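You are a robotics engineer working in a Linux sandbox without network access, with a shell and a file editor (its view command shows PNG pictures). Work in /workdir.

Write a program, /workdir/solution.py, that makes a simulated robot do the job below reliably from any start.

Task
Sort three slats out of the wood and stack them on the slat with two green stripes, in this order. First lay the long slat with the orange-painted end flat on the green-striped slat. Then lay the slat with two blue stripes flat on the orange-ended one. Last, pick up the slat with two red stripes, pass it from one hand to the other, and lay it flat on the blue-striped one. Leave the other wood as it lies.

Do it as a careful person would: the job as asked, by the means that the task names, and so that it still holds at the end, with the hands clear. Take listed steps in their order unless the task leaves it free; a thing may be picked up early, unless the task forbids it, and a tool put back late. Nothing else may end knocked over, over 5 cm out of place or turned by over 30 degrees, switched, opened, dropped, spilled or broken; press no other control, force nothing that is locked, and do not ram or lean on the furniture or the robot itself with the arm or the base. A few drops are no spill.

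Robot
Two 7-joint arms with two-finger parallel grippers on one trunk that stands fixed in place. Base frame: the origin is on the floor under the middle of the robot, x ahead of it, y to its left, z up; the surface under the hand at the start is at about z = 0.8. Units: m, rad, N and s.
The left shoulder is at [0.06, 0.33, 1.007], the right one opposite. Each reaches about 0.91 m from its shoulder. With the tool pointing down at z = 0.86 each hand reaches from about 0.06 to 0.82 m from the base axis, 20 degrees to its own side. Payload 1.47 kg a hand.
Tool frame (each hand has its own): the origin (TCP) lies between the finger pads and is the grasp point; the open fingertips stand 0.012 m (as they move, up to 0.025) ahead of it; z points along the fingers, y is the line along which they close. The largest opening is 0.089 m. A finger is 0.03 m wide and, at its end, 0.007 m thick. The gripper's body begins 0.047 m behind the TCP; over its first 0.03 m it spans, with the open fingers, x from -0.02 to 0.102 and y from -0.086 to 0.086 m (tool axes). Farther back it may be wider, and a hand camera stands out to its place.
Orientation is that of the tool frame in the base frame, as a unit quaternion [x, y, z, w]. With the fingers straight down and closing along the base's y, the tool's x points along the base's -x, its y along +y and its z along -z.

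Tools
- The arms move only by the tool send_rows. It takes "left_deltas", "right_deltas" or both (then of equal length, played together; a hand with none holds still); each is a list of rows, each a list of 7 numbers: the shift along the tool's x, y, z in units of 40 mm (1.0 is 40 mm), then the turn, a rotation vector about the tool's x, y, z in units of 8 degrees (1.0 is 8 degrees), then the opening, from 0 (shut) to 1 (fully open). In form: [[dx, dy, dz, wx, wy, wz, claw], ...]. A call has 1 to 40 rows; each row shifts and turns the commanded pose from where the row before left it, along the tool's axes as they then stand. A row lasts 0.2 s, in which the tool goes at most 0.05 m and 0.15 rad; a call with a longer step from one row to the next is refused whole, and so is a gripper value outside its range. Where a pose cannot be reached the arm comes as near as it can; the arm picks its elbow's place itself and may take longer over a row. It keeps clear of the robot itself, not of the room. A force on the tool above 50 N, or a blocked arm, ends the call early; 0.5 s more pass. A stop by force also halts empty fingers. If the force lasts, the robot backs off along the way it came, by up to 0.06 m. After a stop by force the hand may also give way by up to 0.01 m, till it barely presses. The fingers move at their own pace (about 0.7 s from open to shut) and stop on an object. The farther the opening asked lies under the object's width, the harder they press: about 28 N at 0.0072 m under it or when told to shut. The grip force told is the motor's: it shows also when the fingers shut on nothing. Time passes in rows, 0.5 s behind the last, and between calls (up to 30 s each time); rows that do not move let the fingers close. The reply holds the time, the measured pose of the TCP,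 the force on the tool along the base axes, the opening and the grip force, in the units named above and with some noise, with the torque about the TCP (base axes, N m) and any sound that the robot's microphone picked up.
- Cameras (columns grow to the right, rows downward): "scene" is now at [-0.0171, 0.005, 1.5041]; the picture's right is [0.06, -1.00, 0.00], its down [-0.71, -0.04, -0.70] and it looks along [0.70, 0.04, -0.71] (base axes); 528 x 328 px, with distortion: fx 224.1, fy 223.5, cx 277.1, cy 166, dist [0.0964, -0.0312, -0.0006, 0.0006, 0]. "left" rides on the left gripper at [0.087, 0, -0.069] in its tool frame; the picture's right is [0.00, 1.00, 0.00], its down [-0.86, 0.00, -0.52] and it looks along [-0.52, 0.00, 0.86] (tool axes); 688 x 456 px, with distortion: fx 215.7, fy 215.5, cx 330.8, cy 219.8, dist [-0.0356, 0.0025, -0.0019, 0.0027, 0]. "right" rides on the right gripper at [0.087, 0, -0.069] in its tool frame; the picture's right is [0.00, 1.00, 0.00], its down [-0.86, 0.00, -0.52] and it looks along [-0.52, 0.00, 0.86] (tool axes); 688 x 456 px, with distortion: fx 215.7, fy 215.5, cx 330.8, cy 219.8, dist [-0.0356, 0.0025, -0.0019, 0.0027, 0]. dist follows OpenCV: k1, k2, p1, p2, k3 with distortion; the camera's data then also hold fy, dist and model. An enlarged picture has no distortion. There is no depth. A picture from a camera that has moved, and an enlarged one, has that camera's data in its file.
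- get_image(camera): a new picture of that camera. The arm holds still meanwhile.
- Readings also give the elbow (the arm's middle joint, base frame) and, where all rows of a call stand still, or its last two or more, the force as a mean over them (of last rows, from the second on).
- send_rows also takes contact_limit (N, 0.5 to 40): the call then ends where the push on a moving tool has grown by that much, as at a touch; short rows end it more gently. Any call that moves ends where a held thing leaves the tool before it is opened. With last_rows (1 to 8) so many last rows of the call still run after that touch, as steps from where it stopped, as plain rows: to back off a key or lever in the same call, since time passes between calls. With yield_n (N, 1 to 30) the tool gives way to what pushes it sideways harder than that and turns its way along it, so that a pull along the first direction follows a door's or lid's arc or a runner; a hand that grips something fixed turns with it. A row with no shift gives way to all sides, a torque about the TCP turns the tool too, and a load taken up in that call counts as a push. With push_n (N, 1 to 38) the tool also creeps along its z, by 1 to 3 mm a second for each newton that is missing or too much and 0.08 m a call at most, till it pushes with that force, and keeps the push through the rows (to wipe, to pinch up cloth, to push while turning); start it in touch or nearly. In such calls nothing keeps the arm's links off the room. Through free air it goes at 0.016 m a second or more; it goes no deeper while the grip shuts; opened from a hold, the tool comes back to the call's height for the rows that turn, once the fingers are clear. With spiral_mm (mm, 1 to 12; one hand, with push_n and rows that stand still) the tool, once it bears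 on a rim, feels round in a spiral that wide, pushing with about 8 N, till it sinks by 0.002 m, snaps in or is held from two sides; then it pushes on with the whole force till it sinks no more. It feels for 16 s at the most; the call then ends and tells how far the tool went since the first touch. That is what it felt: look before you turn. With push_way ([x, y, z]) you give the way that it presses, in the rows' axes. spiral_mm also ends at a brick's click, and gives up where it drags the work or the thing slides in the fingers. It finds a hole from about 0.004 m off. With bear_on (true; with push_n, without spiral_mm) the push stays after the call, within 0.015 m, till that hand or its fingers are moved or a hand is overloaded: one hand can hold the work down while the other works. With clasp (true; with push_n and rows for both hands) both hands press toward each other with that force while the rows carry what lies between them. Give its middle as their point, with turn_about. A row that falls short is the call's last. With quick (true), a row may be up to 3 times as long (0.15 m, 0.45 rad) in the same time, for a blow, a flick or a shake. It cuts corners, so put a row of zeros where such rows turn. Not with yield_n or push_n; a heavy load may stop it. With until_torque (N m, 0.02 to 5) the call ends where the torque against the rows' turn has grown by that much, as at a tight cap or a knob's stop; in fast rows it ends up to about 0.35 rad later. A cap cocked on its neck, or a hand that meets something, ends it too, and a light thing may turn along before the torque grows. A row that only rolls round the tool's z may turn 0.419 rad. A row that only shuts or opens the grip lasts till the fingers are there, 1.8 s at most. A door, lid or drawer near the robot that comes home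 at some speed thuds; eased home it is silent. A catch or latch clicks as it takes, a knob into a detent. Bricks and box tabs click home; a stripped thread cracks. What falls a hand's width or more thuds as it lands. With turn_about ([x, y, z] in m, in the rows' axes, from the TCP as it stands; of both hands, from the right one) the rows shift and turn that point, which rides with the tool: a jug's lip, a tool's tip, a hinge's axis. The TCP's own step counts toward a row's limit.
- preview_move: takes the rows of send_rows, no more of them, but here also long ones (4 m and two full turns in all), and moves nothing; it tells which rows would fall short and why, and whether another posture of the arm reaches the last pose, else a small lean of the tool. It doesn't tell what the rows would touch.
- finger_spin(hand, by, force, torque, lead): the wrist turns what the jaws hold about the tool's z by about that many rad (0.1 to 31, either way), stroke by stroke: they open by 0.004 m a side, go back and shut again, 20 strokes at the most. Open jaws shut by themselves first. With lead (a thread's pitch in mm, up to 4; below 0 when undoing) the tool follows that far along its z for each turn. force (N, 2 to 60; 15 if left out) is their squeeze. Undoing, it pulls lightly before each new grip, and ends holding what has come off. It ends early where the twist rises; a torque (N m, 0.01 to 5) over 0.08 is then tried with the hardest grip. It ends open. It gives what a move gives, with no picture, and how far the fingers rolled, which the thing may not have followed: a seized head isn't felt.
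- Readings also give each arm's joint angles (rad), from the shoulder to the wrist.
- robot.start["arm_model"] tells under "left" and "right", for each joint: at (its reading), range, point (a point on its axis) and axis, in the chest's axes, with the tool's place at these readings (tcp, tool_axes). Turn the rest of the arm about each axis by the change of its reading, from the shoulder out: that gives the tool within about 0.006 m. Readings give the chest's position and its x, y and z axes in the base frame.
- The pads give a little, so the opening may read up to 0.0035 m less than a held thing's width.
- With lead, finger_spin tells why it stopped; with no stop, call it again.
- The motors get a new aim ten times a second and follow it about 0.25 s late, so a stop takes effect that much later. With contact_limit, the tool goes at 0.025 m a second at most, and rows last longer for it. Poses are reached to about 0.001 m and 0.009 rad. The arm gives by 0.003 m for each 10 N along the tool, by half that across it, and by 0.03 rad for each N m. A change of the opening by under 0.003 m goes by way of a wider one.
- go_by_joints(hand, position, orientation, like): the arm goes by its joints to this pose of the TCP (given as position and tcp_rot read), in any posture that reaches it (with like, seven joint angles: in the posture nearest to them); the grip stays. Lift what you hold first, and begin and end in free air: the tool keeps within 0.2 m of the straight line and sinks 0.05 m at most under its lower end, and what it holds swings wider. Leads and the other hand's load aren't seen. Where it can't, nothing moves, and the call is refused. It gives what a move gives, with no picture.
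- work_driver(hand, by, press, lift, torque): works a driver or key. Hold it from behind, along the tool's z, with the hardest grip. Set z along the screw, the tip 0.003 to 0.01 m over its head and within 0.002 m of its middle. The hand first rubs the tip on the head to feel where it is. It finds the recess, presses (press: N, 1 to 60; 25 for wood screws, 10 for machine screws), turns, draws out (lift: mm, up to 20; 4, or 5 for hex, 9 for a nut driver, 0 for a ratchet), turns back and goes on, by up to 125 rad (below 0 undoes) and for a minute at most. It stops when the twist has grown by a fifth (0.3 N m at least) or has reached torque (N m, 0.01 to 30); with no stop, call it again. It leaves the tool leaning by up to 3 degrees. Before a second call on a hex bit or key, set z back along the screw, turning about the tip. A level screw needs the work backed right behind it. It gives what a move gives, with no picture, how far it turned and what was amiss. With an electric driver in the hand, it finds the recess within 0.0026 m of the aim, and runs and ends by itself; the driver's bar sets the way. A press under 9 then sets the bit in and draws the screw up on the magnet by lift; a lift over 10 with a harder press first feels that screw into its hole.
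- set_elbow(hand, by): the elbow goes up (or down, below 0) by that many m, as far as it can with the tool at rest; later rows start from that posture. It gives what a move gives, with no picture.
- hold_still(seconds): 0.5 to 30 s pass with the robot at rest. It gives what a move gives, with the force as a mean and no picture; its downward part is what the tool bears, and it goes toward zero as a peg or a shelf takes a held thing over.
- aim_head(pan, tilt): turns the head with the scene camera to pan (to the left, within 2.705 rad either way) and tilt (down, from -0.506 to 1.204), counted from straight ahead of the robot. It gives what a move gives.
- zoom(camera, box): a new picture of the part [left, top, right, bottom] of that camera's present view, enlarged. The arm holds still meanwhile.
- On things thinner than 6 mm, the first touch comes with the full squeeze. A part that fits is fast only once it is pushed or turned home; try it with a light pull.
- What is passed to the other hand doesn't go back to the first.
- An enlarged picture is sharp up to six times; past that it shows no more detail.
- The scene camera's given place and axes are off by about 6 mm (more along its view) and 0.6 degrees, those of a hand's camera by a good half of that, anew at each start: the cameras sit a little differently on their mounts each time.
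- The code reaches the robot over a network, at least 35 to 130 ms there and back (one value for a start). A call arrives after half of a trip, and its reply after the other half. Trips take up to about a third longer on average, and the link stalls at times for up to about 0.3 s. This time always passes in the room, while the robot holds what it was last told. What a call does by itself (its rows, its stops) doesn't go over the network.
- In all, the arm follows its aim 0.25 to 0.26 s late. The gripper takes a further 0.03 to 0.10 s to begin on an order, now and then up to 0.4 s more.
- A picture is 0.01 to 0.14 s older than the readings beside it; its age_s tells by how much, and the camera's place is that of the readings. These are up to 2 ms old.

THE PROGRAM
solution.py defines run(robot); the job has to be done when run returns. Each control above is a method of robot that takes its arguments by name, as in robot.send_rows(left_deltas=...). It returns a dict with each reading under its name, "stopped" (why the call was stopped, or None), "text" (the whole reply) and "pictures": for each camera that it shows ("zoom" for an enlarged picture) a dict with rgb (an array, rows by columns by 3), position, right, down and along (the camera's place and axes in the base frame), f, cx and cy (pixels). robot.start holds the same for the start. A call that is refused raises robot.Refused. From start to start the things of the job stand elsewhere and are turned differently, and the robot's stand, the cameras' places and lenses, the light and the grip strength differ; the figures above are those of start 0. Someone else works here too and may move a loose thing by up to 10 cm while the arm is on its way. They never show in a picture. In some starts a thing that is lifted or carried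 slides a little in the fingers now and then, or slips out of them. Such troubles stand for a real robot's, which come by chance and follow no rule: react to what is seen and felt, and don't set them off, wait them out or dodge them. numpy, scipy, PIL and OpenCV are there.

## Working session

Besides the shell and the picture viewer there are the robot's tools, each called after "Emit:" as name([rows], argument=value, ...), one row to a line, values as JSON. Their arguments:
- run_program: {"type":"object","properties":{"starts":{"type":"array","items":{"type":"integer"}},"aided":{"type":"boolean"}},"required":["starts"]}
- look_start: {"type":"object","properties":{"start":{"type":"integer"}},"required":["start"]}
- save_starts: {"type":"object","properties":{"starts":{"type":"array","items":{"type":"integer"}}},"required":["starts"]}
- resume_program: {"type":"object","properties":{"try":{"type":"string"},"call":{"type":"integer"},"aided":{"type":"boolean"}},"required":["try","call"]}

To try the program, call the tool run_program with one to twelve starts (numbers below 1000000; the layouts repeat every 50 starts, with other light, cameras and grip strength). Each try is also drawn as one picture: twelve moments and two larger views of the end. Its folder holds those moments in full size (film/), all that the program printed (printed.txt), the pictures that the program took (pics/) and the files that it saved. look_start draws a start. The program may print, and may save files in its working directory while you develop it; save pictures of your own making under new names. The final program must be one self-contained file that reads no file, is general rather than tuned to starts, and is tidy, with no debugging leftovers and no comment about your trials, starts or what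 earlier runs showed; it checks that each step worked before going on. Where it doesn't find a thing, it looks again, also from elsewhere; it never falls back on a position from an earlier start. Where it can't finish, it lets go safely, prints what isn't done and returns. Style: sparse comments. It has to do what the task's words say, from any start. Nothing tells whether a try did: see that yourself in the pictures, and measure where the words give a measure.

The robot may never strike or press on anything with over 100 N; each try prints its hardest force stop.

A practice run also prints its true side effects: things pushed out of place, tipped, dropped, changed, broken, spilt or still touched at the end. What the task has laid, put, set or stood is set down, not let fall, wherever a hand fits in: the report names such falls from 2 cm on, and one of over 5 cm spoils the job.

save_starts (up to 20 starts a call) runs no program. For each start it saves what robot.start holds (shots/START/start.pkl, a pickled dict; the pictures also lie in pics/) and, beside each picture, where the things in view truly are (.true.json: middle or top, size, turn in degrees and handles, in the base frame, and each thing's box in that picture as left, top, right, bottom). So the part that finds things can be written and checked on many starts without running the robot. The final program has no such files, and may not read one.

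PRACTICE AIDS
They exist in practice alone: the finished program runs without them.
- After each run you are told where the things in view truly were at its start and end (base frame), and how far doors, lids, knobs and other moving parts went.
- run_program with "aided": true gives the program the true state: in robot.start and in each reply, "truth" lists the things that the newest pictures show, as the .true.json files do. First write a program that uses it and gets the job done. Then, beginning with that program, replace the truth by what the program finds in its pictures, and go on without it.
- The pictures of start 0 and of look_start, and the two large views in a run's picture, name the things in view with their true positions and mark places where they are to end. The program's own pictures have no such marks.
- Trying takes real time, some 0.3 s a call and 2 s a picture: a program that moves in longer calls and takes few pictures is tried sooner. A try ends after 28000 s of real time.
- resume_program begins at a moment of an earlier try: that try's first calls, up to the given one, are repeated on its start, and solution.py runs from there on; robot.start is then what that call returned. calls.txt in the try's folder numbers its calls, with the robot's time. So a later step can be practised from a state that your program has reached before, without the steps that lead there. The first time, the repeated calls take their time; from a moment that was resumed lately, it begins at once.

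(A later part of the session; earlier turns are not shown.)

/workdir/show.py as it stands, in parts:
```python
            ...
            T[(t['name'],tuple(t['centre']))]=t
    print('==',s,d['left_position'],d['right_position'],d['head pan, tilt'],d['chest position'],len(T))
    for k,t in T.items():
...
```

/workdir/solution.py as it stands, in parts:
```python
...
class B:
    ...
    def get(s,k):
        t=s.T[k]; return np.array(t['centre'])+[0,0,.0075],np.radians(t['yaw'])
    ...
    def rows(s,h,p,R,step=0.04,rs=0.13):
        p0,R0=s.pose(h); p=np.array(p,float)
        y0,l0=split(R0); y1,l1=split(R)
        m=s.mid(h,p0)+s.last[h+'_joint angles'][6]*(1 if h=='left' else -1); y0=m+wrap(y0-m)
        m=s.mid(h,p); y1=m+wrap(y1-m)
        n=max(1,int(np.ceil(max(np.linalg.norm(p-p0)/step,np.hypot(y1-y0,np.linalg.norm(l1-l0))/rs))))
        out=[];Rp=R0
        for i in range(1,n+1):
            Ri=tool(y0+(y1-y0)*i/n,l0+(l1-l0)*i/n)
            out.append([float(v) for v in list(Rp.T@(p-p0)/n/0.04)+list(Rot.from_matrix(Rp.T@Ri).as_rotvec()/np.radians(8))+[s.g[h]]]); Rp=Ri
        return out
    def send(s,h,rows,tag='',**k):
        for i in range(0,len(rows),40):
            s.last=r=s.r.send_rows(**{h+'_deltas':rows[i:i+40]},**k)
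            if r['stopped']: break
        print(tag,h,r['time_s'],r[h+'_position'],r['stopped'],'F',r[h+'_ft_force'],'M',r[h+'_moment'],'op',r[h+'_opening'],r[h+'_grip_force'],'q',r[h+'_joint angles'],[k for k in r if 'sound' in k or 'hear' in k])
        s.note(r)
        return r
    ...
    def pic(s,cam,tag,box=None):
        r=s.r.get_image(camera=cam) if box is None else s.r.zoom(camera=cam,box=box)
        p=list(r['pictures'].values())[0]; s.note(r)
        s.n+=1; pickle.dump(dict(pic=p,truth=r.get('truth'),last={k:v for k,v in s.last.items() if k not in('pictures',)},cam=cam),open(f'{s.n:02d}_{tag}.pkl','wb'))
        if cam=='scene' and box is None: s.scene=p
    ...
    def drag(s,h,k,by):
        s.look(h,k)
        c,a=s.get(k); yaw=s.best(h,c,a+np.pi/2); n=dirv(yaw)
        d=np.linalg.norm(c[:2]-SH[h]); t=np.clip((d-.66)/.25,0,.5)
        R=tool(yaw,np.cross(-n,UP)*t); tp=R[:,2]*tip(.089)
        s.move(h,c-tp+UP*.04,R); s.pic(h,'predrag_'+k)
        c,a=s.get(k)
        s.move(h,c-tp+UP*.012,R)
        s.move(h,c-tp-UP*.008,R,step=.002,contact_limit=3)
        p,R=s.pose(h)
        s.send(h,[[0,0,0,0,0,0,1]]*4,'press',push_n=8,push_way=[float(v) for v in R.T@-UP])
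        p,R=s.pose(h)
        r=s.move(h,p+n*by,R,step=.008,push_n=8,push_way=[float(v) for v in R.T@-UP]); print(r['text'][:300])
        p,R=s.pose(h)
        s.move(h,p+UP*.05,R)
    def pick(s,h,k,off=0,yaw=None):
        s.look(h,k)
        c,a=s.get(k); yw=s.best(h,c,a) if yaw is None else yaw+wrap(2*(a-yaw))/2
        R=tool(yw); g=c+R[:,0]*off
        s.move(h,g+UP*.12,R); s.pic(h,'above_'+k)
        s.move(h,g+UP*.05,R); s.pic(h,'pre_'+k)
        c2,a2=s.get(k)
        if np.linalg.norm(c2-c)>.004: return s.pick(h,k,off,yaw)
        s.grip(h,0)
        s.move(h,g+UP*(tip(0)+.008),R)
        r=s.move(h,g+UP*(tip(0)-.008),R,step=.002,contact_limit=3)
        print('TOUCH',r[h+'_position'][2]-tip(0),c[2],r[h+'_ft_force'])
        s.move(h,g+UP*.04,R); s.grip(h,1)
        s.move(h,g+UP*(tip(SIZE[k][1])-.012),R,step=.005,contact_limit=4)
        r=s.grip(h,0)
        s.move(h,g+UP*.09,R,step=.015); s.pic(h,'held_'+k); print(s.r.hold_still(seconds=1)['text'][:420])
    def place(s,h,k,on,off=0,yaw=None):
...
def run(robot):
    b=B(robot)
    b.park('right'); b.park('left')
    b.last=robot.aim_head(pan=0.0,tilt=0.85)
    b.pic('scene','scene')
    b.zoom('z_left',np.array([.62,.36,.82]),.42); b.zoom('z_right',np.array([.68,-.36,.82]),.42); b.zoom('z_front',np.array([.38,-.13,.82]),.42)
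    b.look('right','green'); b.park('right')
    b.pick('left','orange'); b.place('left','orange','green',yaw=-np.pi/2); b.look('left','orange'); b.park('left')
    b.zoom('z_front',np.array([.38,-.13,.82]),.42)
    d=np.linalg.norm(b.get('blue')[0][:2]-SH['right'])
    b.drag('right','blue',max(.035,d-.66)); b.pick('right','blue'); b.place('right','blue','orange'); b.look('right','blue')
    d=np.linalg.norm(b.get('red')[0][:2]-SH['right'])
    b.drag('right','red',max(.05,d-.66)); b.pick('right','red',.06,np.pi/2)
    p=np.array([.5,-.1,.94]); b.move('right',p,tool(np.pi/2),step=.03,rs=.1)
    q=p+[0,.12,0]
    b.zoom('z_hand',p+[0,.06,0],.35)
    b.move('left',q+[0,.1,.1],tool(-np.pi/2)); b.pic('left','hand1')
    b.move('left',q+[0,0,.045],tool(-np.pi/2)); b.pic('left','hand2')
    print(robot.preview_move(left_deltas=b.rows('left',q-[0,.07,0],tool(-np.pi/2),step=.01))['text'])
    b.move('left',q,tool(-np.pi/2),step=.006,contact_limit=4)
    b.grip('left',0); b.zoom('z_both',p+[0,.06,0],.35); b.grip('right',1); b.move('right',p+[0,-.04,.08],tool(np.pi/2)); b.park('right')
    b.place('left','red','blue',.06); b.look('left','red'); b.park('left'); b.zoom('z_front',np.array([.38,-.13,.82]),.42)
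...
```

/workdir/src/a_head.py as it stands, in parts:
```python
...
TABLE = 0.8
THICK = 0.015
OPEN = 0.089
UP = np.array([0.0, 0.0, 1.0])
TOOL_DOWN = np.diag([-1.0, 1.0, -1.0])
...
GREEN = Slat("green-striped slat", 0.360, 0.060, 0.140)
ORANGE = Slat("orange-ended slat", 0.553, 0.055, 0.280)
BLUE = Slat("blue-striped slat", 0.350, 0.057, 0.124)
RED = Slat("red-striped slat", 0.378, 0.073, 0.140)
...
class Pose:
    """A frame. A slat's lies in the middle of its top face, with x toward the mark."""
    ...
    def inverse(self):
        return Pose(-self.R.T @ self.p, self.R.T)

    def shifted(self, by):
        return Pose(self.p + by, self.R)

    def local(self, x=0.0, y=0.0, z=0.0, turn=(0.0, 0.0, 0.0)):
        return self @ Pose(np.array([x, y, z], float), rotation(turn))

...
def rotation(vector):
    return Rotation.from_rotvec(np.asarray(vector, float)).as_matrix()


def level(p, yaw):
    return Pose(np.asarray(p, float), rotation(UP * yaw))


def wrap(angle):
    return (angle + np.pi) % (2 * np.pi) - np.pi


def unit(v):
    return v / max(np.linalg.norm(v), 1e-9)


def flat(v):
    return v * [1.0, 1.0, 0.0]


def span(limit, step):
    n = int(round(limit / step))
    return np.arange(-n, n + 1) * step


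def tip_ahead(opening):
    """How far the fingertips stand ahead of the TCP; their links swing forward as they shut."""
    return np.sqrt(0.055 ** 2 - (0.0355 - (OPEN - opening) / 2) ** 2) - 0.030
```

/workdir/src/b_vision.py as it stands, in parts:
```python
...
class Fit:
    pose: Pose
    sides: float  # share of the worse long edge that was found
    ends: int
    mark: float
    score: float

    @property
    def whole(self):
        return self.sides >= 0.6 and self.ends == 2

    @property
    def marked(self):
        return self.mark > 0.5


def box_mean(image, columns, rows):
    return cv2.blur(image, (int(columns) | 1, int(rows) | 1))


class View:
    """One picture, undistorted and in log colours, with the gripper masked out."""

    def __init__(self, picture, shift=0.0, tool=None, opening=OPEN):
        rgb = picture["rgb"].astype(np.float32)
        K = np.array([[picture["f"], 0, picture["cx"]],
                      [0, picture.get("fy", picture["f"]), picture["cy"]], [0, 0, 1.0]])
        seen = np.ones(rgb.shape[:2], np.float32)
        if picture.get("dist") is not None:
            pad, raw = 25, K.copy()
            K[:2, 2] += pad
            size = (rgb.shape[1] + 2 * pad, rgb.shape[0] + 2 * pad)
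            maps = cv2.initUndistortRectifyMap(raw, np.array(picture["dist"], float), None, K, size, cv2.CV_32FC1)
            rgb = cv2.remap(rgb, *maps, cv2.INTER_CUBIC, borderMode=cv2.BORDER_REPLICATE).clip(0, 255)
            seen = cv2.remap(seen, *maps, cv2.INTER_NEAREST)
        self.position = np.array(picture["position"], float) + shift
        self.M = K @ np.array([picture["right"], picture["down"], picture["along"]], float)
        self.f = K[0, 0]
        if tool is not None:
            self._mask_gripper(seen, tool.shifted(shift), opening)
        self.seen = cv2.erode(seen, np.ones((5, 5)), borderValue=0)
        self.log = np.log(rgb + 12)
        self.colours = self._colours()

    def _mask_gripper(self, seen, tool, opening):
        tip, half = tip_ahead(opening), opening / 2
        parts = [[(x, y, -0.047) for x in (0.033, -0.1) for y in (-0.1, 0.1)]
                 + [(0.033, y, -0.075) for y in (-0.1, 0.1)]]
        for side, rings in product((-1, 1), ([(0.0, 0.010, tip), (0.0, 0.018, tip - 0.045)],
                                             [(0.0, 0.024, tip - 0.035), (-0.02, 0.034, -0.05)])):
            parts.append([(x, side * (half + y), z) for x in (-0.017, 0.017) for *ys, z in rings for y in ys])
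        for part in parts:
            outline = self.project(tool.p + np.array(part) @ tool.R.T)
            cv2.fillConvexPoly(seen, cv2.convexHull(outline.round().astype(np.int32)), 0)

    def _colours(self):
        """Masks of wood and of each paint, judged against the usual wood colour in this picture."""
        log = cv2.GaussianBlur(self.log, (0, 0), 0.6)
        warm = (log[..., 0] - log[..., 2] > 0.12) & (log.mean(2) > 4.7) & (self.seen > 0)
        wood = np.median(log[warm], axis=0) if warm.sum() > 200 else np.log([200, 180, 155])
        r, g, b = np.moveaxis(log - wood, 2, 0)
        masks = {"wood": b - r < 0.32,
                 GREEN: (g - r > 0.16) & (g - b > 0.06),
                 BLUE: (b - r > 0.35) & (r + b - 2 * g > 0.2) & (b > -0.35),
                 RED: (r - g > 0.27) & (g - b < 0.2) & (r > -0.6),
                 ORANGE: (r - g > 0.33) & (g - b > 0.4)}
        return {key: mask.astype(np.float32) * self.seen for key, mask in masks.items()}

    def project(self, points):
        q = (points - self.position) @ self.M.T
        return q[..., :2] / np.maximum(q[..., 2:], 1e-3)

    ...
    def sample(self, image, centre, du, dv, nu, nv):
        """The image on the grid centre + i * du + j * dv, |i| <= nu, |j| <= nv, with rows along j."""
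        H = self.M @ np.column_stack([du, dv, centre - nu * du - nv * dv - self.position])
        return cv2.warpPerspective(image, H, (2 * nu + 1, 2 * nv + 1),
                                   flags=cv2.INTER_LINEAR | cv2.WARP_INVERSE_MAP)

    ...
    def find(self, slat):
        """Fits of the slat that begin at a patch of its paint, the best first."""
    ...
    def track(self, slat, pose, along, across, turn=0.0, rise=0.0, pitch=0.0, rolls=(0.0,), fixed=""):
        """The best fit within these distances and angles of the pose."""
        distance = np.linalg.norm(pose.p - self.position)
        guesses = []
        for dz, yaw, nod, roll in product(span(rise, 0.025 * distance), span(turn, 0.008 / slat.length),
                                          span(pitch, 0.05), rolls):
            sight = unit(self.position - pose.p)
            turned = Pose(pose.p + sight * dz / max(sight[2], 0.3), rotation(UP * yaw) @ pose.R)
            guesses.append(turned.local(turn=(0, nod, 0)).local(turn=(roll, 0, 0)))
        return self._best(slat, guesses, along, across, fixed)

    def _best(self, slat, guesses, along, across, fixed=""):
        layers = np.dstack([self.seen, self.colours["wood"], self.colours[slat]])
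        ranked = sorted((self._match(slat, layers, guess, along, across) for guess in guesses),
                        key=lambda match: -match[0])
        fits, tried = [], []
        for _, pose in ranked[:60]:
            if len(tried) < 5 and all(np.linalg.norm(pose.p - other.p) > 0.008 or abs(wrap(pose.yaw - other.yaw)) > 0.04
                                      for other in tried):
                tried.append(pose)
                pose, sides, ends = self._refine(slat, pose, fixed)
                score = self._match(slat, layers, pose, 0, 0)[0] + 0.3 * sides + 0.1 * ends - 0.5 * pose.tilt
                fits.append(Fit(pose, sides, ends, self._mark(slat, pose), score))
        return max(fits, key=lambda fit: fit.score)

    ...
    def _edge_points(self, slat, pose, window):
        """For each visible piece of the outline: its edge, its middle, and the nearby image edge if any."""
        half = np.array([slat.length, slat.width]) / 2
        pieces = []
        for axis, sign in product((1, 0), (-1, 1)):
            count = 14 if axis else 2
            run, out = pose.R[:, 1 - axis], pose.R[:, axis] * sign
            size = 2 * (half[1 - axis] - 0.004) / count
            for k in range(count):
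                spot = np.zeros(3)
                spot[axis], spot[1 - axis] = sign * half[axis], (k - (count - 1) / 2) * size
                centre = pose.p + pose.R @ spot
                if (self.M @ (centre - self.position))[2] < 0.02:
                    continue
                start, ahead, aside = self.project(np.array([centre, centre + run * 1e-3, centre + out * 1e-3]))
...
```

View /workdir/m.png

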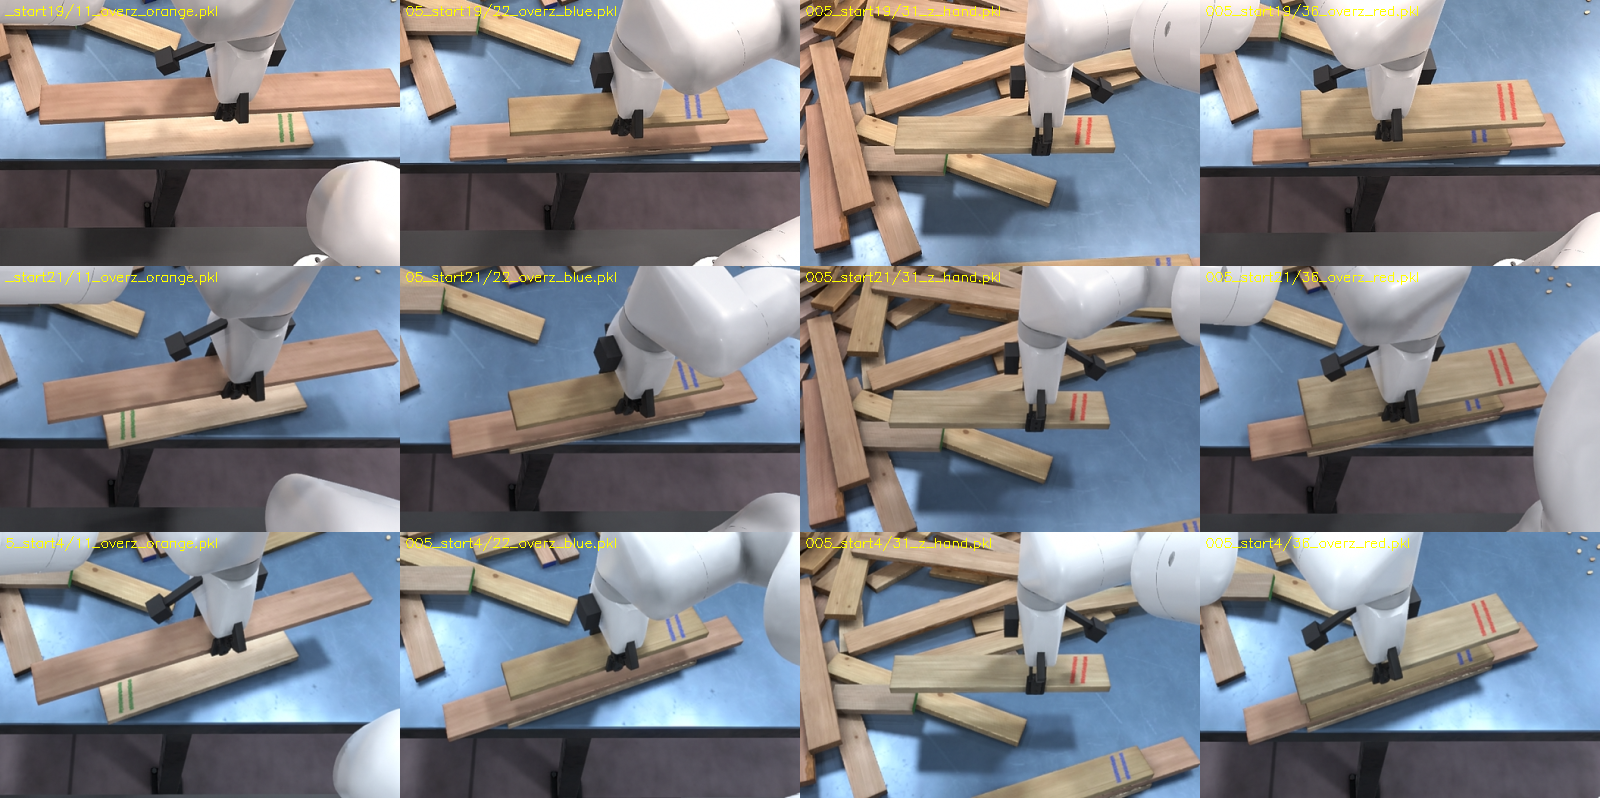

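```bash
cd /workdir; python3 - <<'E'
s=open('src/b_vision.py').read()
a=s.index('    def _mask_gripper'); b=s.index('    def _colours')
s=s[:a]+s[b:]
s=s.replace('''with the gripper masked out."""

    def __init__(self, picture, shift=0.0, tool=None, opening=OPEN):''','''with the robot's parts (point clouds) masked out."""

    def __init__(self, picture, shift=0.0, parts=()):''')
s=s.replace('''        if tool is not None:
            self._mask_gripper(seen, tool.shifted(shift), opening)
''','''        for part in parts:
            outline = self.project(part).clip(-1e4, 1e4)
            cv2.fillConvexPoly(seen, cv2.convexHull(outline.round().astype(np.int32)), 0)
''')
s=s.replace('''        pieces = []
        for axis, sign in product((1, 0), (-1, 1)):
            count = 14 if axis else 2
''','''        height = abs((self.position - pose.p) @ pose.R[:, 2])
        pieces = []
        for axis, sign in product((1, 0), (-1, 1)):
            count = int(slat.length / np.clip(0.13 * height, 0.01, 0.028)) if axis else 2
''')
s=s.replace('''    @property
    def whole(self):
        return self.sides >= 0.6 and self.ends == 2

    @property
    def marked(self):
        return self.mark > 0.5
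''','''    @property
    def marked(self):
        return self.mark > 0.5

    def shows(self, slat):
        """Whether this is surely the slat. The orange paint is often out of sight, but no other wood fits its size."""
        if slat is ORANGE and self.sides >= 0.75 and self.ends == 2:
            return True
        return self.marked and self.sides >= 0.6 and self.ends >= 1
''')
s=s.replace('''            sight = unit(self.position - pose.p)
            turned = Pose(pose.p + sight * dz / max(sight[2], 0.3), rotation(UP * yaw) @ pose.R)
''','''            turned = Pose(pose.p + sight * dz / max(sight[2], 0.3), rotation(UP * yaw) @ pose.R)
''').replace('''        distance = np.linalg.norm(pose.p - self.position)
        guesses = []
''','''        distance, sight = np.linalg.norm(self.position - pose.p), unit(self.position - pose.p)
        guesses = []
''')
s=s.replace('''    def _best(self''','''    def clutter(self, slat, pose, cell, nu, nv):
        """Maps, in the slat's plane and axes, of the rims of other wood and of what is out of sight."""
        grid = (pose.p, pose.R[:, 0] * cell, pose.R[:, 1] * cell, nu, nv)
        log = cv2.GaussianBlur(self.sample(self.log, *grid), (0, 0), 0.7)
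        seen = cv2.erode(self.sample(self.seen, *grid), np.ones((7, 7))) > 0.5
        warmth = log[..., 0] - log[..., 2]
        own = np.median(warmth[nv - 8:nv + 8, nu - 40:nu + 40])
        slope = np.hypot(cv2.Sobel(log, cv2.CV_32F, 1, 0, ksize=1), cv2.Sobel(log, cv2.CV_32F, 0, 1, ksize=1)).max(2)
        # The lamp's glare on the table can be as warm as wood, but has no sharp rim.
        rims = cv2.dilate(((slope > 0.2) & seen).astype(np.uint8), np.ones((9, 9))) * (warmth > own - 0.28) * seen
        eye = pose.R.T @ (self.position - pose.p)
        top = np.array(list(product((-1, 1), repeat=2))) * [slat.length / 2 + 0.004, slat.width / 2 + 0.004]
        corners = np.vstack([top, top + (eye[:2] - top) * THICK / (eye[2] + THICK)]) / cell + [nu, nv]
        cv2.fillConvexPoly(rims, cv2.convexHull(corners.round().astype(np.int32)), 0)
        return rims.astype(np.float32), (~seen).astype(np.float32)

    def _best(self''')
open('src/b_vision.py','w').write(s)
E
cat > src/c_robot.py <<'E'
# ---------------------------------------------------------------- robot

class Setback(Exception):
    """A step did not work; the job goes on after a fresh look."""


class Failure(Exception):
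    """The job cannot be finished."""


def tool_axes(yaw, lean=(0.0, 0.0, 0.0)):
    return rotation(lean) @ rotation(UP * yaw) @ TOOL_DOWN


def yaw_and_lean(R):
    axis = np.cross(-UP, R[:, 2])
    lean = unit(axis) * np.arctan2(np.linalg.norm(axis), -R[2, 2])
    return Pose(np.zeros(3), rotation(-lean) @ R @ TOOL_DOWN).yaw, lean


@dataclass(frozen=True)
class Grip:
    """How a hand sits on a slat."""
    slat: Slat
    flip: float    # 0 or pi: which way round
    outset: float  # of the fingertips from the slat's middle, toward the hand's camera
    lean: float    # about the closing line; above 0 it raises the camera
    depth: float   # of the fingertips under the top face

    def tool(self, pose):
        tips = pose.local(turn=UP * self.flip) @ Pose(np.array([-self.outset, 0, -self.depth]), TOOL_DOWN)
        return tips.local(turn=(0, self.lean, 0)).local(z=-tip_ahead(self.slat.width))

    def slat_pose(self, tool):
        return tool @ self.tool(level(np.zeros(3), 0)).inverse()

    def measured(self, tool, pose):
        tips = pose.local(turn=UP * self.flip).inverse() @ tool.local(z=tip_ahead(self.slat.width))
        return replace(self, outset=-tips.p[0], depth=-tips.p[2], lean=np.arctan2(-tips.R[0, 2], -tips.R[2, 2]))


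class Rig:
    """The robot, its latest readings and its head camera."""

    def __init__(self, robot):
        self.robot = robot
        self.readings = dict(robot.start)
        self.left, self.right = Arm(self, "left"), Arm(self, "right")
        self.arms = (self.left, self.right)
        self.pan, self.overview, self.scene_shift = None, None, np.zeros(3)

    def call(self, control, **arguments):
        try:
            reply = getattr(self.robot, control)(**arguments)
        except self.robot.Refused as refusal:
            raise Setback(f"{control} was refused: {refusal}") from None
        self.readings.update(reply)
        return reply

    def aim(self, pan):
        if pan != self.pan:
            self.call("aim_head", pan=pan, tilt=0.85)
            self.overview = self.call("get_image", camera="scene")["pictures"]["scene"]
            self.pan = pan

    def scene(self, spot, radius=0.42):
        """An enlarged view of the table round this spot."""
        camera = self.overview
        x, y, depth = np.array([camera["right"], camera["down"], camera["along"]]) @ (spot - camera["position"])
        size = np.array(camera["rgb"].shape[1::-1], float)
        half = size / 2 * min(1.0, 2 * radius * camera["f"] / depth / size[0])
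        middle = np.clip(np.array([camera["cx"], camera["cy"]]) + camera["f"] * np.array([x, y]) / depth, half, size - half)
        box = [int(value) for value in np.r_[middle - half, middle + half]]
        picture = self.call("zoom", camera="scene", box=box)["pictures"]["zoom"]
        return View(picture, self.scene_shift, [part for arm in self.arms for part in arm.links()])


class Arm:
    REACH = 0.642   # from the shoulder to the wrist's middle
    CRUISE = 0.97   # least height of an empty hand on its way

    def __init__(self, rig, side):
        start = rig.readings
        self.rig, self.side, self.sign = rig, side, 1 if side == "left" else -1
        self.shoulder = np.add(start["chest position"], start["arm_model"][side]["point"][0])
        self.camera = self.tool.R.T @ (start["pictures"][side]["position"] - self.tool.p)
        self.camera_shift = None
        self.claw, self.grip, self.parked = 1.0, None, False

    def read(self, name):
        return self.rig.readings[f"{self.side}_{name}"]

    @property
    def tool(self):
        return Pose(np.array(self.read("position"), float), Rotation.from_quat(self.read("tcp_rot")).as_matrix())

    @property
    def load(self):
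        return self.grip.slat_pose(self.tool)

    def pinches(self, slat):
        return -0.005 < self.read("opening") - slat.width < 0.004

    def links(self):
        tool = self.tool
        ball = np.array([unit(np.array(v, float)) for v in product((-1, 0, 1), repeat=3)])
        wrist, elbow = tool.local(z=-0.23).p, np.array(self.read("elbow"))
        bars = [(tool.local(y=-0.045).p, tool.local(y=0.045).p, 0.024),
                (tool.local(z=-0.05).p, wrist, 0.05), (wrist, elbow, 0.08), (elbow, self.shoulder, 0.08)]
        return [np.vstack([a + ball * radius, b + ball * radius]) for a, b, radius in bars]

    def look(self):
        picture = self.rig.call("get_image", camera=self.side)["pictures"][self.side]
        tool, half, tip = self.tool, self.read("opening") / 2, tip_ahead(self.read("opening"))
        parts = [[(x, y, z) for x, z in ((0.033, -0.047), (-0.1, -0.047), (0.033, -0.075)) for y in (-0.1, 0.1)]]
        for side, rings in product((-1, 1), ([(0.0, 0.010, tip), (0.0, 0.018, tip - 0.045)],
                                             [(0.0, 0.024, tip - 0.035), (-0.02, 0.034, -0.05)])):
            parts.append([(x, side * (half + y), z) for x in (-0.017, 0.017) for *ys, z in rings for y in ys])
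        shift = 0.0 if self.camera_shift is None else tool.R @ self.camera_shift
        return View(picture, shift, [tool.p + np.array(part) @ tool.R.T for part in parts])

    def stretch(self, pose):
        flange = pose.local(z=-0.247).p - self.shoulder
        along = flange @ pose.R[:, 2]
        return np.hypot(along, np.linalg.norm(flange - along * pose.R[:, 2]) - 0.076)

    def reaches(self, pose, rise=0.0):
        return self.stretch(pose.shifted(UP * rise)) < self.REACH

    def pulled_in(self, pose):
        for _ in range(100):
            if self.reaches(pose):
                break
            pose = pose.shifted(0.004 * unit(flat(self.shoulder - pose.p)))
        return pose

    def _easy_yaw(self, p):
        """The yaw at which the wrist's last joint is in the middle of its range."""
        return np.arctan2(p[1] - self.shoulder[1], p[0] - self.shoulder[0]) - np.pi

    def _unwound_yaw(self, pose=None):
        if pose is None:
            pose, roll = self.tool, self.sign * self.read("joint angles")[6]
        else:
            roll = 0.0
        middle = self._easy_yaw(pose.p) + roll
        return middle + wrap(yaw_and_lean(pose.R)[0] - middle)

    def effort(self, pose, start=None):
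        """A cost for turning the hand to this pose, high near the end of the wrist's range."""
        yaw = self._unwound_yaw(pose)
        return 0.1 * abs(yaw - self._unwound_yaw(start)) + 1.5 * max(0.0, abs(yaw - self._easy_yaw(pose.p)) - 2.65)

    def rows(self, poses, step):
        rows, last, yaw0 = [], self.tool, self._unwound_yaw()
        for pose in poses:
            yaw1, lean0, lean1 = self._unwound_yaw(pose), yaw_and_lean(last.R)[1], yaw_and_lean(pose.R)[1]
            short_way = yaw0 + wrap(yaw1 - yaw0)
            if abs(short_way - self._easy_yaw(pose.p)) < np.pi + 0.3 and abs(short_way - yaw0) < 1.0:
                yaw1 = short_way
            turn = np.hypot(yaw1 - yaw0, np.linalg.norm(lean1 - lean0))
            count = int(max(np.linalg.norm(pose.p - last.p) / step, turn / (0.1 if self.grip else 0.135))) + 1
            shift, R = (pose.p - last.p) / count, last.R
            for share in np.arange(1, count + 1) / count:
                after = tool_axes(yaw0 + (yaw1 - yaw0) * share, lean0 + (lean1 - lean0) * share)
                twist = Rotation.from_matrix(R.T @ after).as_rotvec()
                rows.append(np.r_[R.T @ shift / 0.04, twist / np.radians(8), self.claw].tolist())
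                R = after
            last, yaw0 = pose, yaw1
        return rows

    def send(self, rows, **options):
        """Plays rows; gives True where a wanted touch ended them."""
        self.parked = False
        stopped = None
        while rows and not stopped:
            stopped = self.rig.call("send_rows", **{f"{self.side}_deltas": rows[:40]}, **options)["stopped"]
            rows = rows[40:]
            for arm in self.rig.arms:
                arm.check_load(stopped)
        if stopped and "contact_limit" not in options:
            raise Setback(f"the {self.side} arm was stopped: {stopped}")
        return bool(stopped)

    def check_load(self, stopped):
        if self.grip is None:
            return
        if stopped and "left the tool" in stopped:
            self.rig.call("hold_still", seconds=0.8)
        if self.read("opening") < self.grip.slat.width - 0.008:
            fallen, slat, self.grip = self.load, self.grip.slat, None
            raise Dropped(slat, fallen, self)

    def move(self, *poses, step=0.04, **options):
        return self.send(self.rows(poses, step), **options)

    def settle(self, *poses, step=0.03):
        """Moves, and corrects what the long way has left over."""
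        self.move(*poses, step=step)
        for _ in range(2):
            if np.linalg.norm(self.tool.p - poses[-1].p) > 0.003:
                self.move(poses[-1], step=0.01)
        if np.linalg.norm(self.tool.p - poses[-1].p) > 0.007:
            raise Setback(f"the {self.side} hand did not get to its place")

    def feel(self, pose, limit=3.0, step=0.002):
        return self.move(pose, step=step, contact_limit=limit)

    def travel(self, pose):
        def raised(low, height):
            return self.pulled_in(low.shifted(UP * max(0.0, height - low.p[2])))

        way = [raised(self.tool, self.CRUISE)] if self.tool.p[2] < self.CRUISE - 0.01 else []
        self.move(*way, raised(pose, self.CRUISE), self.pulled_in(pose))

    def set_claw(self, claw):
        self.claw = claw
        self.send([[0, 0, 0, 0, 0, 0, claw]])

    def release(self):
        self.grip = None
        self.set_claw(1.0)

    def park(self):
        if not self.parked:
            self.claw = 1.0
            spot = self.shoulder + [0.24, 0.27 * self.sign, 0.07]
            self.travel(Pose(spot, tool_axes(self._easy_yaw(spot) + 0.8 * self.sign)))
            self.parked = True

    def viewpoint(self, slat, pose):
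        """A pose from which the hand camera sees the whole slat across its picture."""
        sight = np.array([-np.sin(0.26), 0, np.cos(0.26)]) * (0.14 + 0.34 * slat.length)
        outward = unit(flat(pose.p - self.shoulder))
        options = []
        for side, lean in product((-1, 1), np.arange(0, 0.8, 0.1)):
            R = tool_axes(pose.yaw + side * np.pi / 2, np.cross(outward, UP) * lean)
            view = Pose(pose.p - R @ (sight + self.camera), R)
            beyond = max(0.0, self.stretch(view) - self.REACH + 0.01)
            options.append((lean + self.effort(view) + 40 * beyond + 20 * max(0.0, 0.95 - view.p[2]), view))
        view = cheapest(options)
        return view.shifted(UP * max(0.0, 0.95 - view.p[2]))


class Dropped(Setback):
    def __init__(self, slat, pose, arm):
        super().__init__(f"the {slat.name} slipped out of the {arm.side} hand")
        self.slat, self.pose = slat, pose


def cheapest(options):
    return min(options, key=lambda option: option[0])[1]


E
cat > src/d_job.py <<'E'
# ---------------------------------------------------------------- job

ORDER = (GREEN, ORANGE, BLUE, RED)
BELOW = dict(zip(ORDER[1:], ORDER))
SEARCH_SPOTS = np.array([[x, y, TABLE + THICK] for x, y in
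                         ((0.42, -0.1), (0.65, 0.4), (0.7, -0.38), (0.75, 0.0), (0.38, 0.4), (0.38, -0.55))])
GRIP_DEPTH = 0.0135
CARRY_HEIGHT = TABLE + 0.12  # of a carried slat's top face
PASS_OUTSET = 0.05           # each hand's distance from the slat's middle in the hand-over


def offsets(pose, other):
    """The other pose's middle in the axes of this one, and the angle between their lengths."""
    return level(pose.p, pose.yaw).R.T @ (other.p - pose.p), wrap(2 * (other.yaw - pose.yaw)) / 2


def steadied(pose):
    """A tilt as small as the error of measurement counts as none."""
    return level(pose.p, pose.yaw) if pose.tilt < 0.045 else pose


class Job:
    def __init__(self, robot):
        self.rig = Rig(robot)
        self.where = {}     # each slat's last known pose
        self.origin = {}    # where each was first lifted from
        self.nudge = dict.fromkeys(ORDER, 0.0)
        self.laid = []
        self.giver, self.taker = self.rig.right, self.rig.left
        self.passed = False
        self.regrips = 0

    def do(self):
        unsure = list(ORDER)
        for _ in range(24):
            slat = ORDER[len(self.laid)]
            try:
                self.put_down_loads()
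                if unsure:
                    self.survey(unsure)
                if slat is GREEN:
                    self.inspect(self.arm_for(GREEN), GREEN)
                    self.align_scene(GREEN)
                    self.laid.append(GREEN)
                elif self.lay(slat):
                    self.laid.append(slat)
                    print(f"The {slat.name} lies on the {BELOW[slat].name}.")
                if len(self.laid) == len(ORDER):
                    return
            except Setback as setback:
                print(f"Trying again: {setback}.")
                if isinstance(setback, Dropped):
                    self.where[setback.slat] = level(flat(setback.pose.p) + UP * (TABLE + 2 * THICK), setback.pose.yaw)
                unsure += [other for other in ORDER[len(self.laid):ORDER.index(slat) + 1] if other not in unsure]
        raise Failure("too many setbacks")

    def finish(self):
        for step in (self.put_down_loads, self.rig.left.park, self.rig.right.park):
            for _ in range(2):
                try:
                    step()
                    break
                except Setback as setback:
                    print(f"While clearing the hands: {setback}.")

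    # ------------------------------------------------------------ looking

    def survey(self, unsure):
        """Finds these slats, and strikes each from the list once it is found."""
        for arm in reversed(self.rig.arms):
            arm.park()
        doubtful = {}
        for view, aimed_at in self.survey_views(unsure):
            for slat in list(unsure):
                fits = view.find(slat)
                if slat is aimed_at is ORANGE and not any(fit.shows(slat) for fit in fits):
                    fits.append(view.track(slat, self.where[slat], 0.12, 0.12, turn=0.7, rise=0.03))
                for fit in fits:
                    if fit.shows(slat):
                        self.where[slat] = fit.pose
                        unsure.remove(slat)
                        break
                    if fit.marked and slat is not ORANGE:
                        doubtful.setdefault(slat, fit.pose)
                if slat is aimed_at and slat in unsure and slat in doubtful:
                    self.where[slat] = doubtful[slat]
                    unsure.remove(slat)
            if not unsure:
                break
        self.rig.aim(0.0)
        for slat in list(unsure):
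            if slat not in doubtful:
                raise Failure(f"the {slat.name} is nowhere to be seen")
            self.where[slat] = doubtful[slat]
            unsure.remove(slat)

    def survey_views(self, unsure):
        """Views where the slats were last, then of the whole table, then with the head turned, then by hand."""
        rig = self.rig
        rig.aim(0.0)
        for slat in [slat for slat in unsure if slat in self.where]:
            yield rig.scene(self.where[slat].p), slat
        for spot in SEARCH_SPOTS:
            yield rig.scene(spot), None
        for pan in (0.7, -0.7):
            rig.aim(pan)
            for radius in (0.45, 0.8):
                yield rig.scene(np.array([radius * np.cos(pan * 1.3), radius * np.sin(pan * 1.3), TABLE])), None
        for spot, yaw in product(SEARCH_SPOTS, (0.0, np.pi / 2)):
            arm = rig.left if spot[1] >= 0 else rig.right
            self.clear_for(arm)
            arm.travel(arm.viewpoint(ORANGE, level(spot + UP * 0.05, yaw)))
            yield arm.look(), None

    def inspect(self, arm, slat):
        """Measures the slat with the hand camera, following it if it is not where it was."""
        self.clear_for(arm)
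        for _ in range(3):
            guess = steadied(self.where[slat])
            arm.travel(arm.viewpoint(slat, guess))
            view = arm.look()
            fit = next((fit for fit in self.close_fits(view, slat, guess) if fit.shows(slat)), None)
            if fit is None:
                break
            self.where[slat] = steadied(fit.pose)
            shift, turn = offsets(guess, fit.pose)
            if np.linalg.norm(shift[:2]) < 0.045 and abs(turn) < 0.15:
                return view
        raise Setback(f"the {slat.name} is not where it was seen")

    @staticmethod
    def close_fits(view, slat, guess):
        yield view.track(slat, guess, 0.05, 0.05, turn=0.08, rise=0.035)
        yield from view.find(slat)
        guess = level(guess.p, guess.yaw)
        yield view.track(slat, guess, 0.05, 0.05, turn=0.16, rise=0.035, pitch=0.2)
        if slat is ORANGE:
            yield view.track(slat, guess, 0.12, 0.12, turn=0.6, rise=0.04)
        yield view.track(slat, guess, 0.05, 0.05, turn=0.12, rise=0.035, rolls=span(0.75, 0.25))

    def confirm(self, arm, slat, keep_height=False):
        """A last look along the fingers; corrects small errors, and tells whether the slat is still there."""
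        pose = self.where[slat]
        fit = arm.look().track(slat, pose, 0.0, 0.012, turn=0.03, rise=0.007, fixed="x")
        shift, turn = offsets(pose, fit.pose)
        if fit.sides < 0.55 or abs(shift[1]) > 0.012 or abs(turn) > 0.05:
            return False
        rise = 0.0 if keep_height else (fit.pose.p - pose.p) @ pose.R[:, 2]
        self.where[slat] = pose.local(y=shift[1], z=rise, turn=UP * turn)
        return True

    def align_scene(self, slat):
        """Takes out the head camera's error at the stack, by a slat whose place is known."""
        pose = self.where[slat]
        fit = self.rig.scene(pose.p).track(slat, pose, 0.04, 0.04, turn=0.03, fixed="zrp")
        if fit.sides >= 0.5 and fit.ends >= 1:
            self.rig.scene_shift = self.rig.scene_shift + pose.p - fit.pose.p

    def gauge(self, arm):
        """Updates how deep and at what angle the slat sits in the fingers."""
        grip = arm.grip
        fit = arm.look().track(grip.slat, arm.load, 0.0, 0.004, rise=0.012, pitch=0.3, fixed="x")
        arm.check_load(None)
        if fit.sides >= 0.6:
            arm.grip = replace(grip.measured(arm.tool, fit.pose), outset=grip.outset)
        return fit.sides >= 0.6

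    def gauge_outset(self, arm, view):
        slat = arm.grip.slat
        fit = view.track(slat, arm.load, 0.11, 0.012, turn=0.02, fixed="zrp")
        if fit.sides >= 0.5 and (fit.ends == 2 or fit.marked):
            outset = arm.grip.measured(arm.tool, fit.pose).outset
            if abs(outset - arm.grip.outset) > 0.008:
                arm.grip = replace(arm.grip, outset=outset)

    def recheck(self, slat, view):
        """Follows the top slat of the stack in a view of the head camera."""
        pose = level(self.where[slat].p, self.where[slat].yaw)
        for reach, turn in ((0.015, 0.03), (0.12, 0.6)):
            fit = view.track(slat, pose, reach, reach, turn=turn, fixed="zrp")
            shift, angle = offsets(pose, fit.pose)
            if fit.shows(slat):
                if np.linalg.norm(shift) > 0.007 or abs(angle) > 0.035:
                    self.where[slat] = fit.pose
                return True
        return False

    # ------------------------------------------------------------ planning

    def arm_for(self, slat):
        if slat is RED:
            return self.taker if self.passed else self.giver
        pose = self.where[slat]
        return min(self.rig.arms, key=lambda arm: np.linalg.norm(pose.p - arm.shoulder))

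    def clear_for(self, arm):
        for other in self.rig.arms:
            if other is not arm:
                other.park()

    def goal(self, slat):
        base = self.where[BELOW[slat]]
        return level(base.p + UP * THICK, base.yaw).local(x=self.nudge[slat])

    @staticmethod
    def oriented(arm, grip, pose, start=None):
        """(cost, pose): which way round the hand best brings its slat to this pose."""
        options = []
        for turned in (pose, pose.local(turn=UP * np.pi)):
            tool = grip.tool(turned)
            options.append((arm.effort(tool, start) + (0 if arm.reaches(tool, 0.02) else 10), turned))
        return min(options, key=lambda option: option[0])

    def waiting_place(self, slat):
        """Beside and above the stack, where the head camera sees both the stack and a held slat."""
        goal = self.goal(slat)
        outward = goal.R[:, 1] * np.sign(goal.R[0, 1])
        return level(flat(goal.p + outward * max(0.11, 0.46 - goal.p[0])) + UP * CARRY_HEIGHT, goal.yaw)

    def to_be_passed(self, slat):
        return slat is RED and not self.passed

    def choose_grip(self, arm, slat, aside):
        pose, passing = self.where[slat], self.to_be_passed(slat)
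        options = []
        for flip, extra, lean in product((0.0, np.pi), span(0.04, 0.01), span(0.2, 0.1)):
            outset = (PASS_OUTSET if passing else 0.0) + extra + aside
            grip = Grip(slat, flip, outset, lean, GRIP_DEPTH - 0.015 * abs(np.sin(lean)))
            tool = grip.tool(pose)
            if arm.reaches(tool, 0.025):
                cost = 10 * abs(extra) + 3 * abs(lean) + arm.effort(tool)
                if passing:
                    cost += arm.effort(grip.tool(self.passing_place(grip)), tool)
                else:
                    cost += self.oriented(arm, grip, self.goal(slat), tool)[0]
                options.append((cost, grip))
        return cheapest(options) if options else None

    def passing_place(self, grip):
        """The waiting place, with the giver's camera pointing away from the taker and within the taker's reach."""
        place = self.waiting_place(grip.slat)
        if grip.tool(place).R[1, 0] * self.giver.sign < 0:
            place = place.local(turn=UP * np.pi)
        other = replace(grip, flip=np.pi - grip.flip, outset=2 * PASS_OUTSET - grip.outset, lean=0.0)
        tool = other.tool(place).shifted(UP * 0.05)
        return place.shifted(self.taker.pulled_in(tool).p - tool.p)

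    def plan_slide(self, arm, slat, view):
        """The shortest slide over free table that leaves room for the fingers and brings the slat in reach."""
        pose = level(self.where[slat].p, self.where[slat].yaw)
        cell, nu, nv = 0.002, int(slat.length / 0.004) + 90, 130
        rims, unseen = view.clutter(slat, pose, cell, nu, nv)

        def area(image, length, width):
            return box_mean(image, length / cell, width / cell) * length * width * 1e4

        swept = (area(rims, slat.length + 0.004, slat.width + 0.004) + 0.003 * area(unseen, slat.length, slat.width)
                 + 0.03 * area(rims, slat.length + 0.04, slat.width + 0.02))
        grasp = 0.07 + (2 * PASS_OUTSET if self.to_be_passed(slat) else 0.0)
        crowded = area(rims, grasp, OPEN + 0.035) + 0.2 * area(rims, grasp, OPEN + 0.07)
        grips = [Grip(slat, flip, PASS_OUTSET if self.to_be_passed(slat) else 0.0, 0.0, GRIP_DEPTH) for flip in (0.0, np.pi)]
        nearest = min(pose.p[0], self.where[GREEN].p[0])
        options = []
        for heading in np.radians(np.arange(0, 360, 10)):
            way, rubbed = np.array([np.cos(heading), np.sin(heading), 0.0]), 0.0
            for distance in np.arange(0, 0.141, 0.01):
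                spot = nv + round(way[1] * distance / cell), nu + round(way[0] * distance / cell)
                shift = pose.R @ way * distance
                rubbed += swept[spot] if distance else 0.0
                if pose.p[0] + shift[0] >= nearest:
                    stretch = max(arm.stretch(grip.tool(pose.shifted(shift + UP * 0.03))) for grip in grips)
                    cost = rubbed + 2 * crowded[spot] + 300 * max(0.0, stretch - arm.REACH) + 15 * distance
                    options.append((cost + (1.0 if distance else 0.0), shift))
        return cheapest(options)

    # ------------------------------------------------------------ handling

    def lay(self, slat):
        arm = self.arm_for(slat)
        self.pick(arm, slat)
        if self.to_be_passed(slat):
            self.hand_over(slat)
            arm = self.taker
        return self.place(arm, slat)

    def pick(self, arm, slat):
        blocked, slides = 0, 0
        for _ in range(9):
            view = self.inspect(arm, slat)
            pose = self.where[slat]
            grip = self.choose_grip(arm, slat, aside=(0.0, 0.0, -0.04, 0.04)[blocked % 4])
            on_table = pose.p[2] < TABLE + 1.6 * THICK and pose.tilt < 0.045
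            if slides < 4 and (on_table or blocked % 2 or grip is None or abs(pose.R[2, 1]) > 0.25):
                shift = self.plan_slide(arm, slat, view)
                if shift.any():
                    slides += 1
                    self.slide(arm, slat, shift)
                    continue
            if grip is None:
                break
            outcome = self.grasp(arm, grip)
            blocked += outcome == "blocked"
            if outcome == "held" and self.lift(arm):
                return
        raise Setback(f"the {slat.name} could not be picked up")

    def slide(self, arm, slat, shift):
        """Drags the slat with both open fingertips on its top face."""
        pose = self.where[slat]
        options = []
        for side, lean, along in product((-1, 1), np.arange(0.25, 0.65, 0.05), span(0.1, 0.025)):
            tips = Pose(pose.local(x=along, z=0.015 * np.sin(lean)).p, tool_axes(pose.yaw + side * np.pi / 2))
            tool = tips.local(turn=(0, lean, 0)).local(z=-tip_ahead(OPEN))
            if arm.reaches(tool, 0.04) and arm.reaches(tool.shifted(shift), 0.03):
                options.append((lean + 10 * abs(along) + arm.effort(tool), tool))
        if not options:
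            raise Setback(f"the {slat.name} is out of the {arm.side} hand's reach")
        tool = cheapest(options)
        arm.travel(tool.shifted(UP * 0.06))
        fit = arm.look().track(slat, pose, 0.015, 0.012, turn=0.03, rise=0.007)
        if fit.sides < 0.4 or not (fit.marked or fit.ends) or np.linalg.norm(fit.pose.p - pose.p) > 0.016:
            return
        arm.settle(tool.shifted(UP * 0.016))
        if arm.feel(tool.shifted(-UP * 0.014)):
            press = dict(push_n=8, push_way=(arm.tool.R.T @ -UP).tolist())
            arm.send([[0, 0, 0, 0, 0, 0, arm.claw]] * 4, **press)
            arm.move(arm.tool.shifted(shift), step=0.008, **press)
            self.where[slat] = pose.shifted(shift)
        arm.move(arm.pulled_in(arm.tool.shifted(UP * 0.05)), step=0.02)

    def grasp(self, arm, grip):
        slat = grip.slat

        def above(height):
            return grip.tool(self.where[slat].local(z=height))

        arm.travel(above(0.075))
        if not self.confirm(arm, slat):
            return "moved"
        # The shut fingertips feel for the top face, since the grip is only as deep as the slat is thick.
        touch = GRIP_DEPTH + tip_ahead(0.0) - tip_ahead(slat.width)
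        arm.claw = 0.0
        arm.move(above(touch + 0.025), step=0.008)
        arm.settle(above(touch + 0.011), step=0.008)
        touched = arm.feel(above(touch - 0.011))
        pose = self.where[slat]
        if touched:
            self.where[slat] = pose.local(z=(arm.tool.p - above(touch).p) @ pose.R[:, 2])
        arm.move(above(touch + 0.01), step=0.01)
        arm.set_claw(1.0)
        if not (touched and self.confirm(arm, slat, keep_height=True)):
            return "moved"
        arm.settle(above(touch + 0.002), step=0.01)
        arm.feel(above(0.0), limit=4.0, step=0.004)
        short = (arm.tool.p - above(0.0).p) @ pose.R[:, 2]
        if short < 0.004:
            if abs(short) > 0.0012:
                arm.feel(above(0.0), limit=4.0)
            arm.set_claw(0.0)
            if arm.pinches(slat):
                arm.grip = grip.measured(arm.tool, self.where[slat])
                self.origin.setdefault(slat, self.where[slat])
                self.align_camera(arm)
                return "held"
            arm.set_claw(1.0)
        arm.move(arm.pulled_in(above(0.05)), step=0.02)
        return "blocked"

    @staticmethod
    def align_camera(arm):
        """Takes out the hand camera's error by the first slat that it holds, which is still lying."""
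        if arm.camera_shift is None and arm.load.tilt < 0.03:
            fit = arm.look().track(arm.grip.slat, arm.load, 0.0, 0.008, rise=0.008, fixed="x")
            tips = arm.tool.local(z=tip_ahead(arm.grip.slat.width)).p
            spot = (arm.load.inverse() @ Pose(tips, np.eye(3))).p
            error = (fit.pose.inverse() @ Pose(tips, np.eye(3))).p - spot
            if fit.sides >= 0.7 and np.linalg.norm(error[1:]) < 0.011:
                arm.camera_shift = arm.tool.R.T @ arm.load.R @ (error * [0, 1, 1])

    def lift(self, arm):
        """Lifts the slat clear; lays it back and gives False if it has slid too far in the fingers."""
        grip, lying = arm.grip, arm.load
        arm.move(arm.tool.shifted(UP * 0.02), arm.pulled_in(arm.tool.shifted(UP * 0.05)), step=0.012)
        seen = self.gauge(arm)
        if self.regrips < 3 and (not seen or arm.grip.depth < 0.007 or abs(arm.grip.lean - grip.lean) > 0.15):
            print(f"The {grip.slat.name} slid in the fingers; taking a new grip.")
            self.regrips += 1
            arm.move(arm.grip.tool(lying.shifted(UP * 0.02)), step=0.012)
            self.set_down(arm, lying)
            return False
        return True

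    @staticmethod
    def carry(arm, pose):
        """Brings the held slat to this pose: first up and a little inward, away from the heap."""
        load, grip = arm.load, arm.grip
        height = max(pose.p[2], load.p[2], CARRY_HEIGHT)
        inward = unit(flat(arm.shoulder - load.p)) * (0.06 if np.linalg.norm(pose.p - load.p) > 0.25 else 0.0)
        way = [level(flat(load.p + inward) + UP * height, load.yaw), level(flat(pose.p) + UP * height, pose.yaw), pose]
        arm.move(*[arm.pulled_in(grip.tool(stop)) for stop in way], step=0.03)

    def hand_over(self, slat):
        giver, taker = self.giver, self.taker
        place = self.passing_place(giver.grip)
        self.carry(giver, place)
        self.gauge(giver)
        self.gauge_outset(giver, self.rig.scene(giver.load.p))
        for _ in range(3):
            giver.move(giver.pulled_in(giver.grip.tool(self.passing_place(giver.grip))), step=0.015)
            grip = self.choose_taking_grip()
            taker.travel(grip.tool(giver.load).local(x=0.03).shifted(UP * 0.07))
            self.gauge(giver)
            taker.settle(grip.tool(giver.load.local(z=0.035)), grip.tool(giver.load.local(z=0.02)), step=0.015)
            taker.feel(grip.tool(giver.load), limit=3.0, step=0.004)
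            if np.linalg.norm(taker.tool.p - grip.tool(giver.load).p) < 0.006:
                taker.set_claw(0.0)
                if taker.pinches(slat):
                    taker.grip = grip.measured(taker.tool, giver.load)
                    if self.gauge(taker) and taker.grip.depth > 0.008:
                        break
                taker.release()
            taker.move(taker.pulled_in(taker.tool.local(x=0.02).shifted(UP * 0.06)), step=0.015)
            self.gauge(giver)
        else:
            taker.park()
            raise Setback("the other hand got no hold of the slat")
        giver.release()
        self.passed = True
        print(f"The {slat.name} has passed from the {giver.side} hand to the {taker.side}.")
        giver.move(giver.tool.local(z=-0.035), giver.pulled_in(giver.tool.local(x=0.06, z=-0.08)), step=0.02)
        giver.park()

    def choose_taking_grip(self):
        """The grip nearest the slat's middle that keeps the hands apart and reaches the stack."""
        given, load, taker = self.giver.grip, self.giver.load, self.taker
        options = []
        for gap, lean in product(2 * PASS_OUTSET + np.array([0.0, 0.02, 0.04]), (0.0, -0.1, -0.2)):
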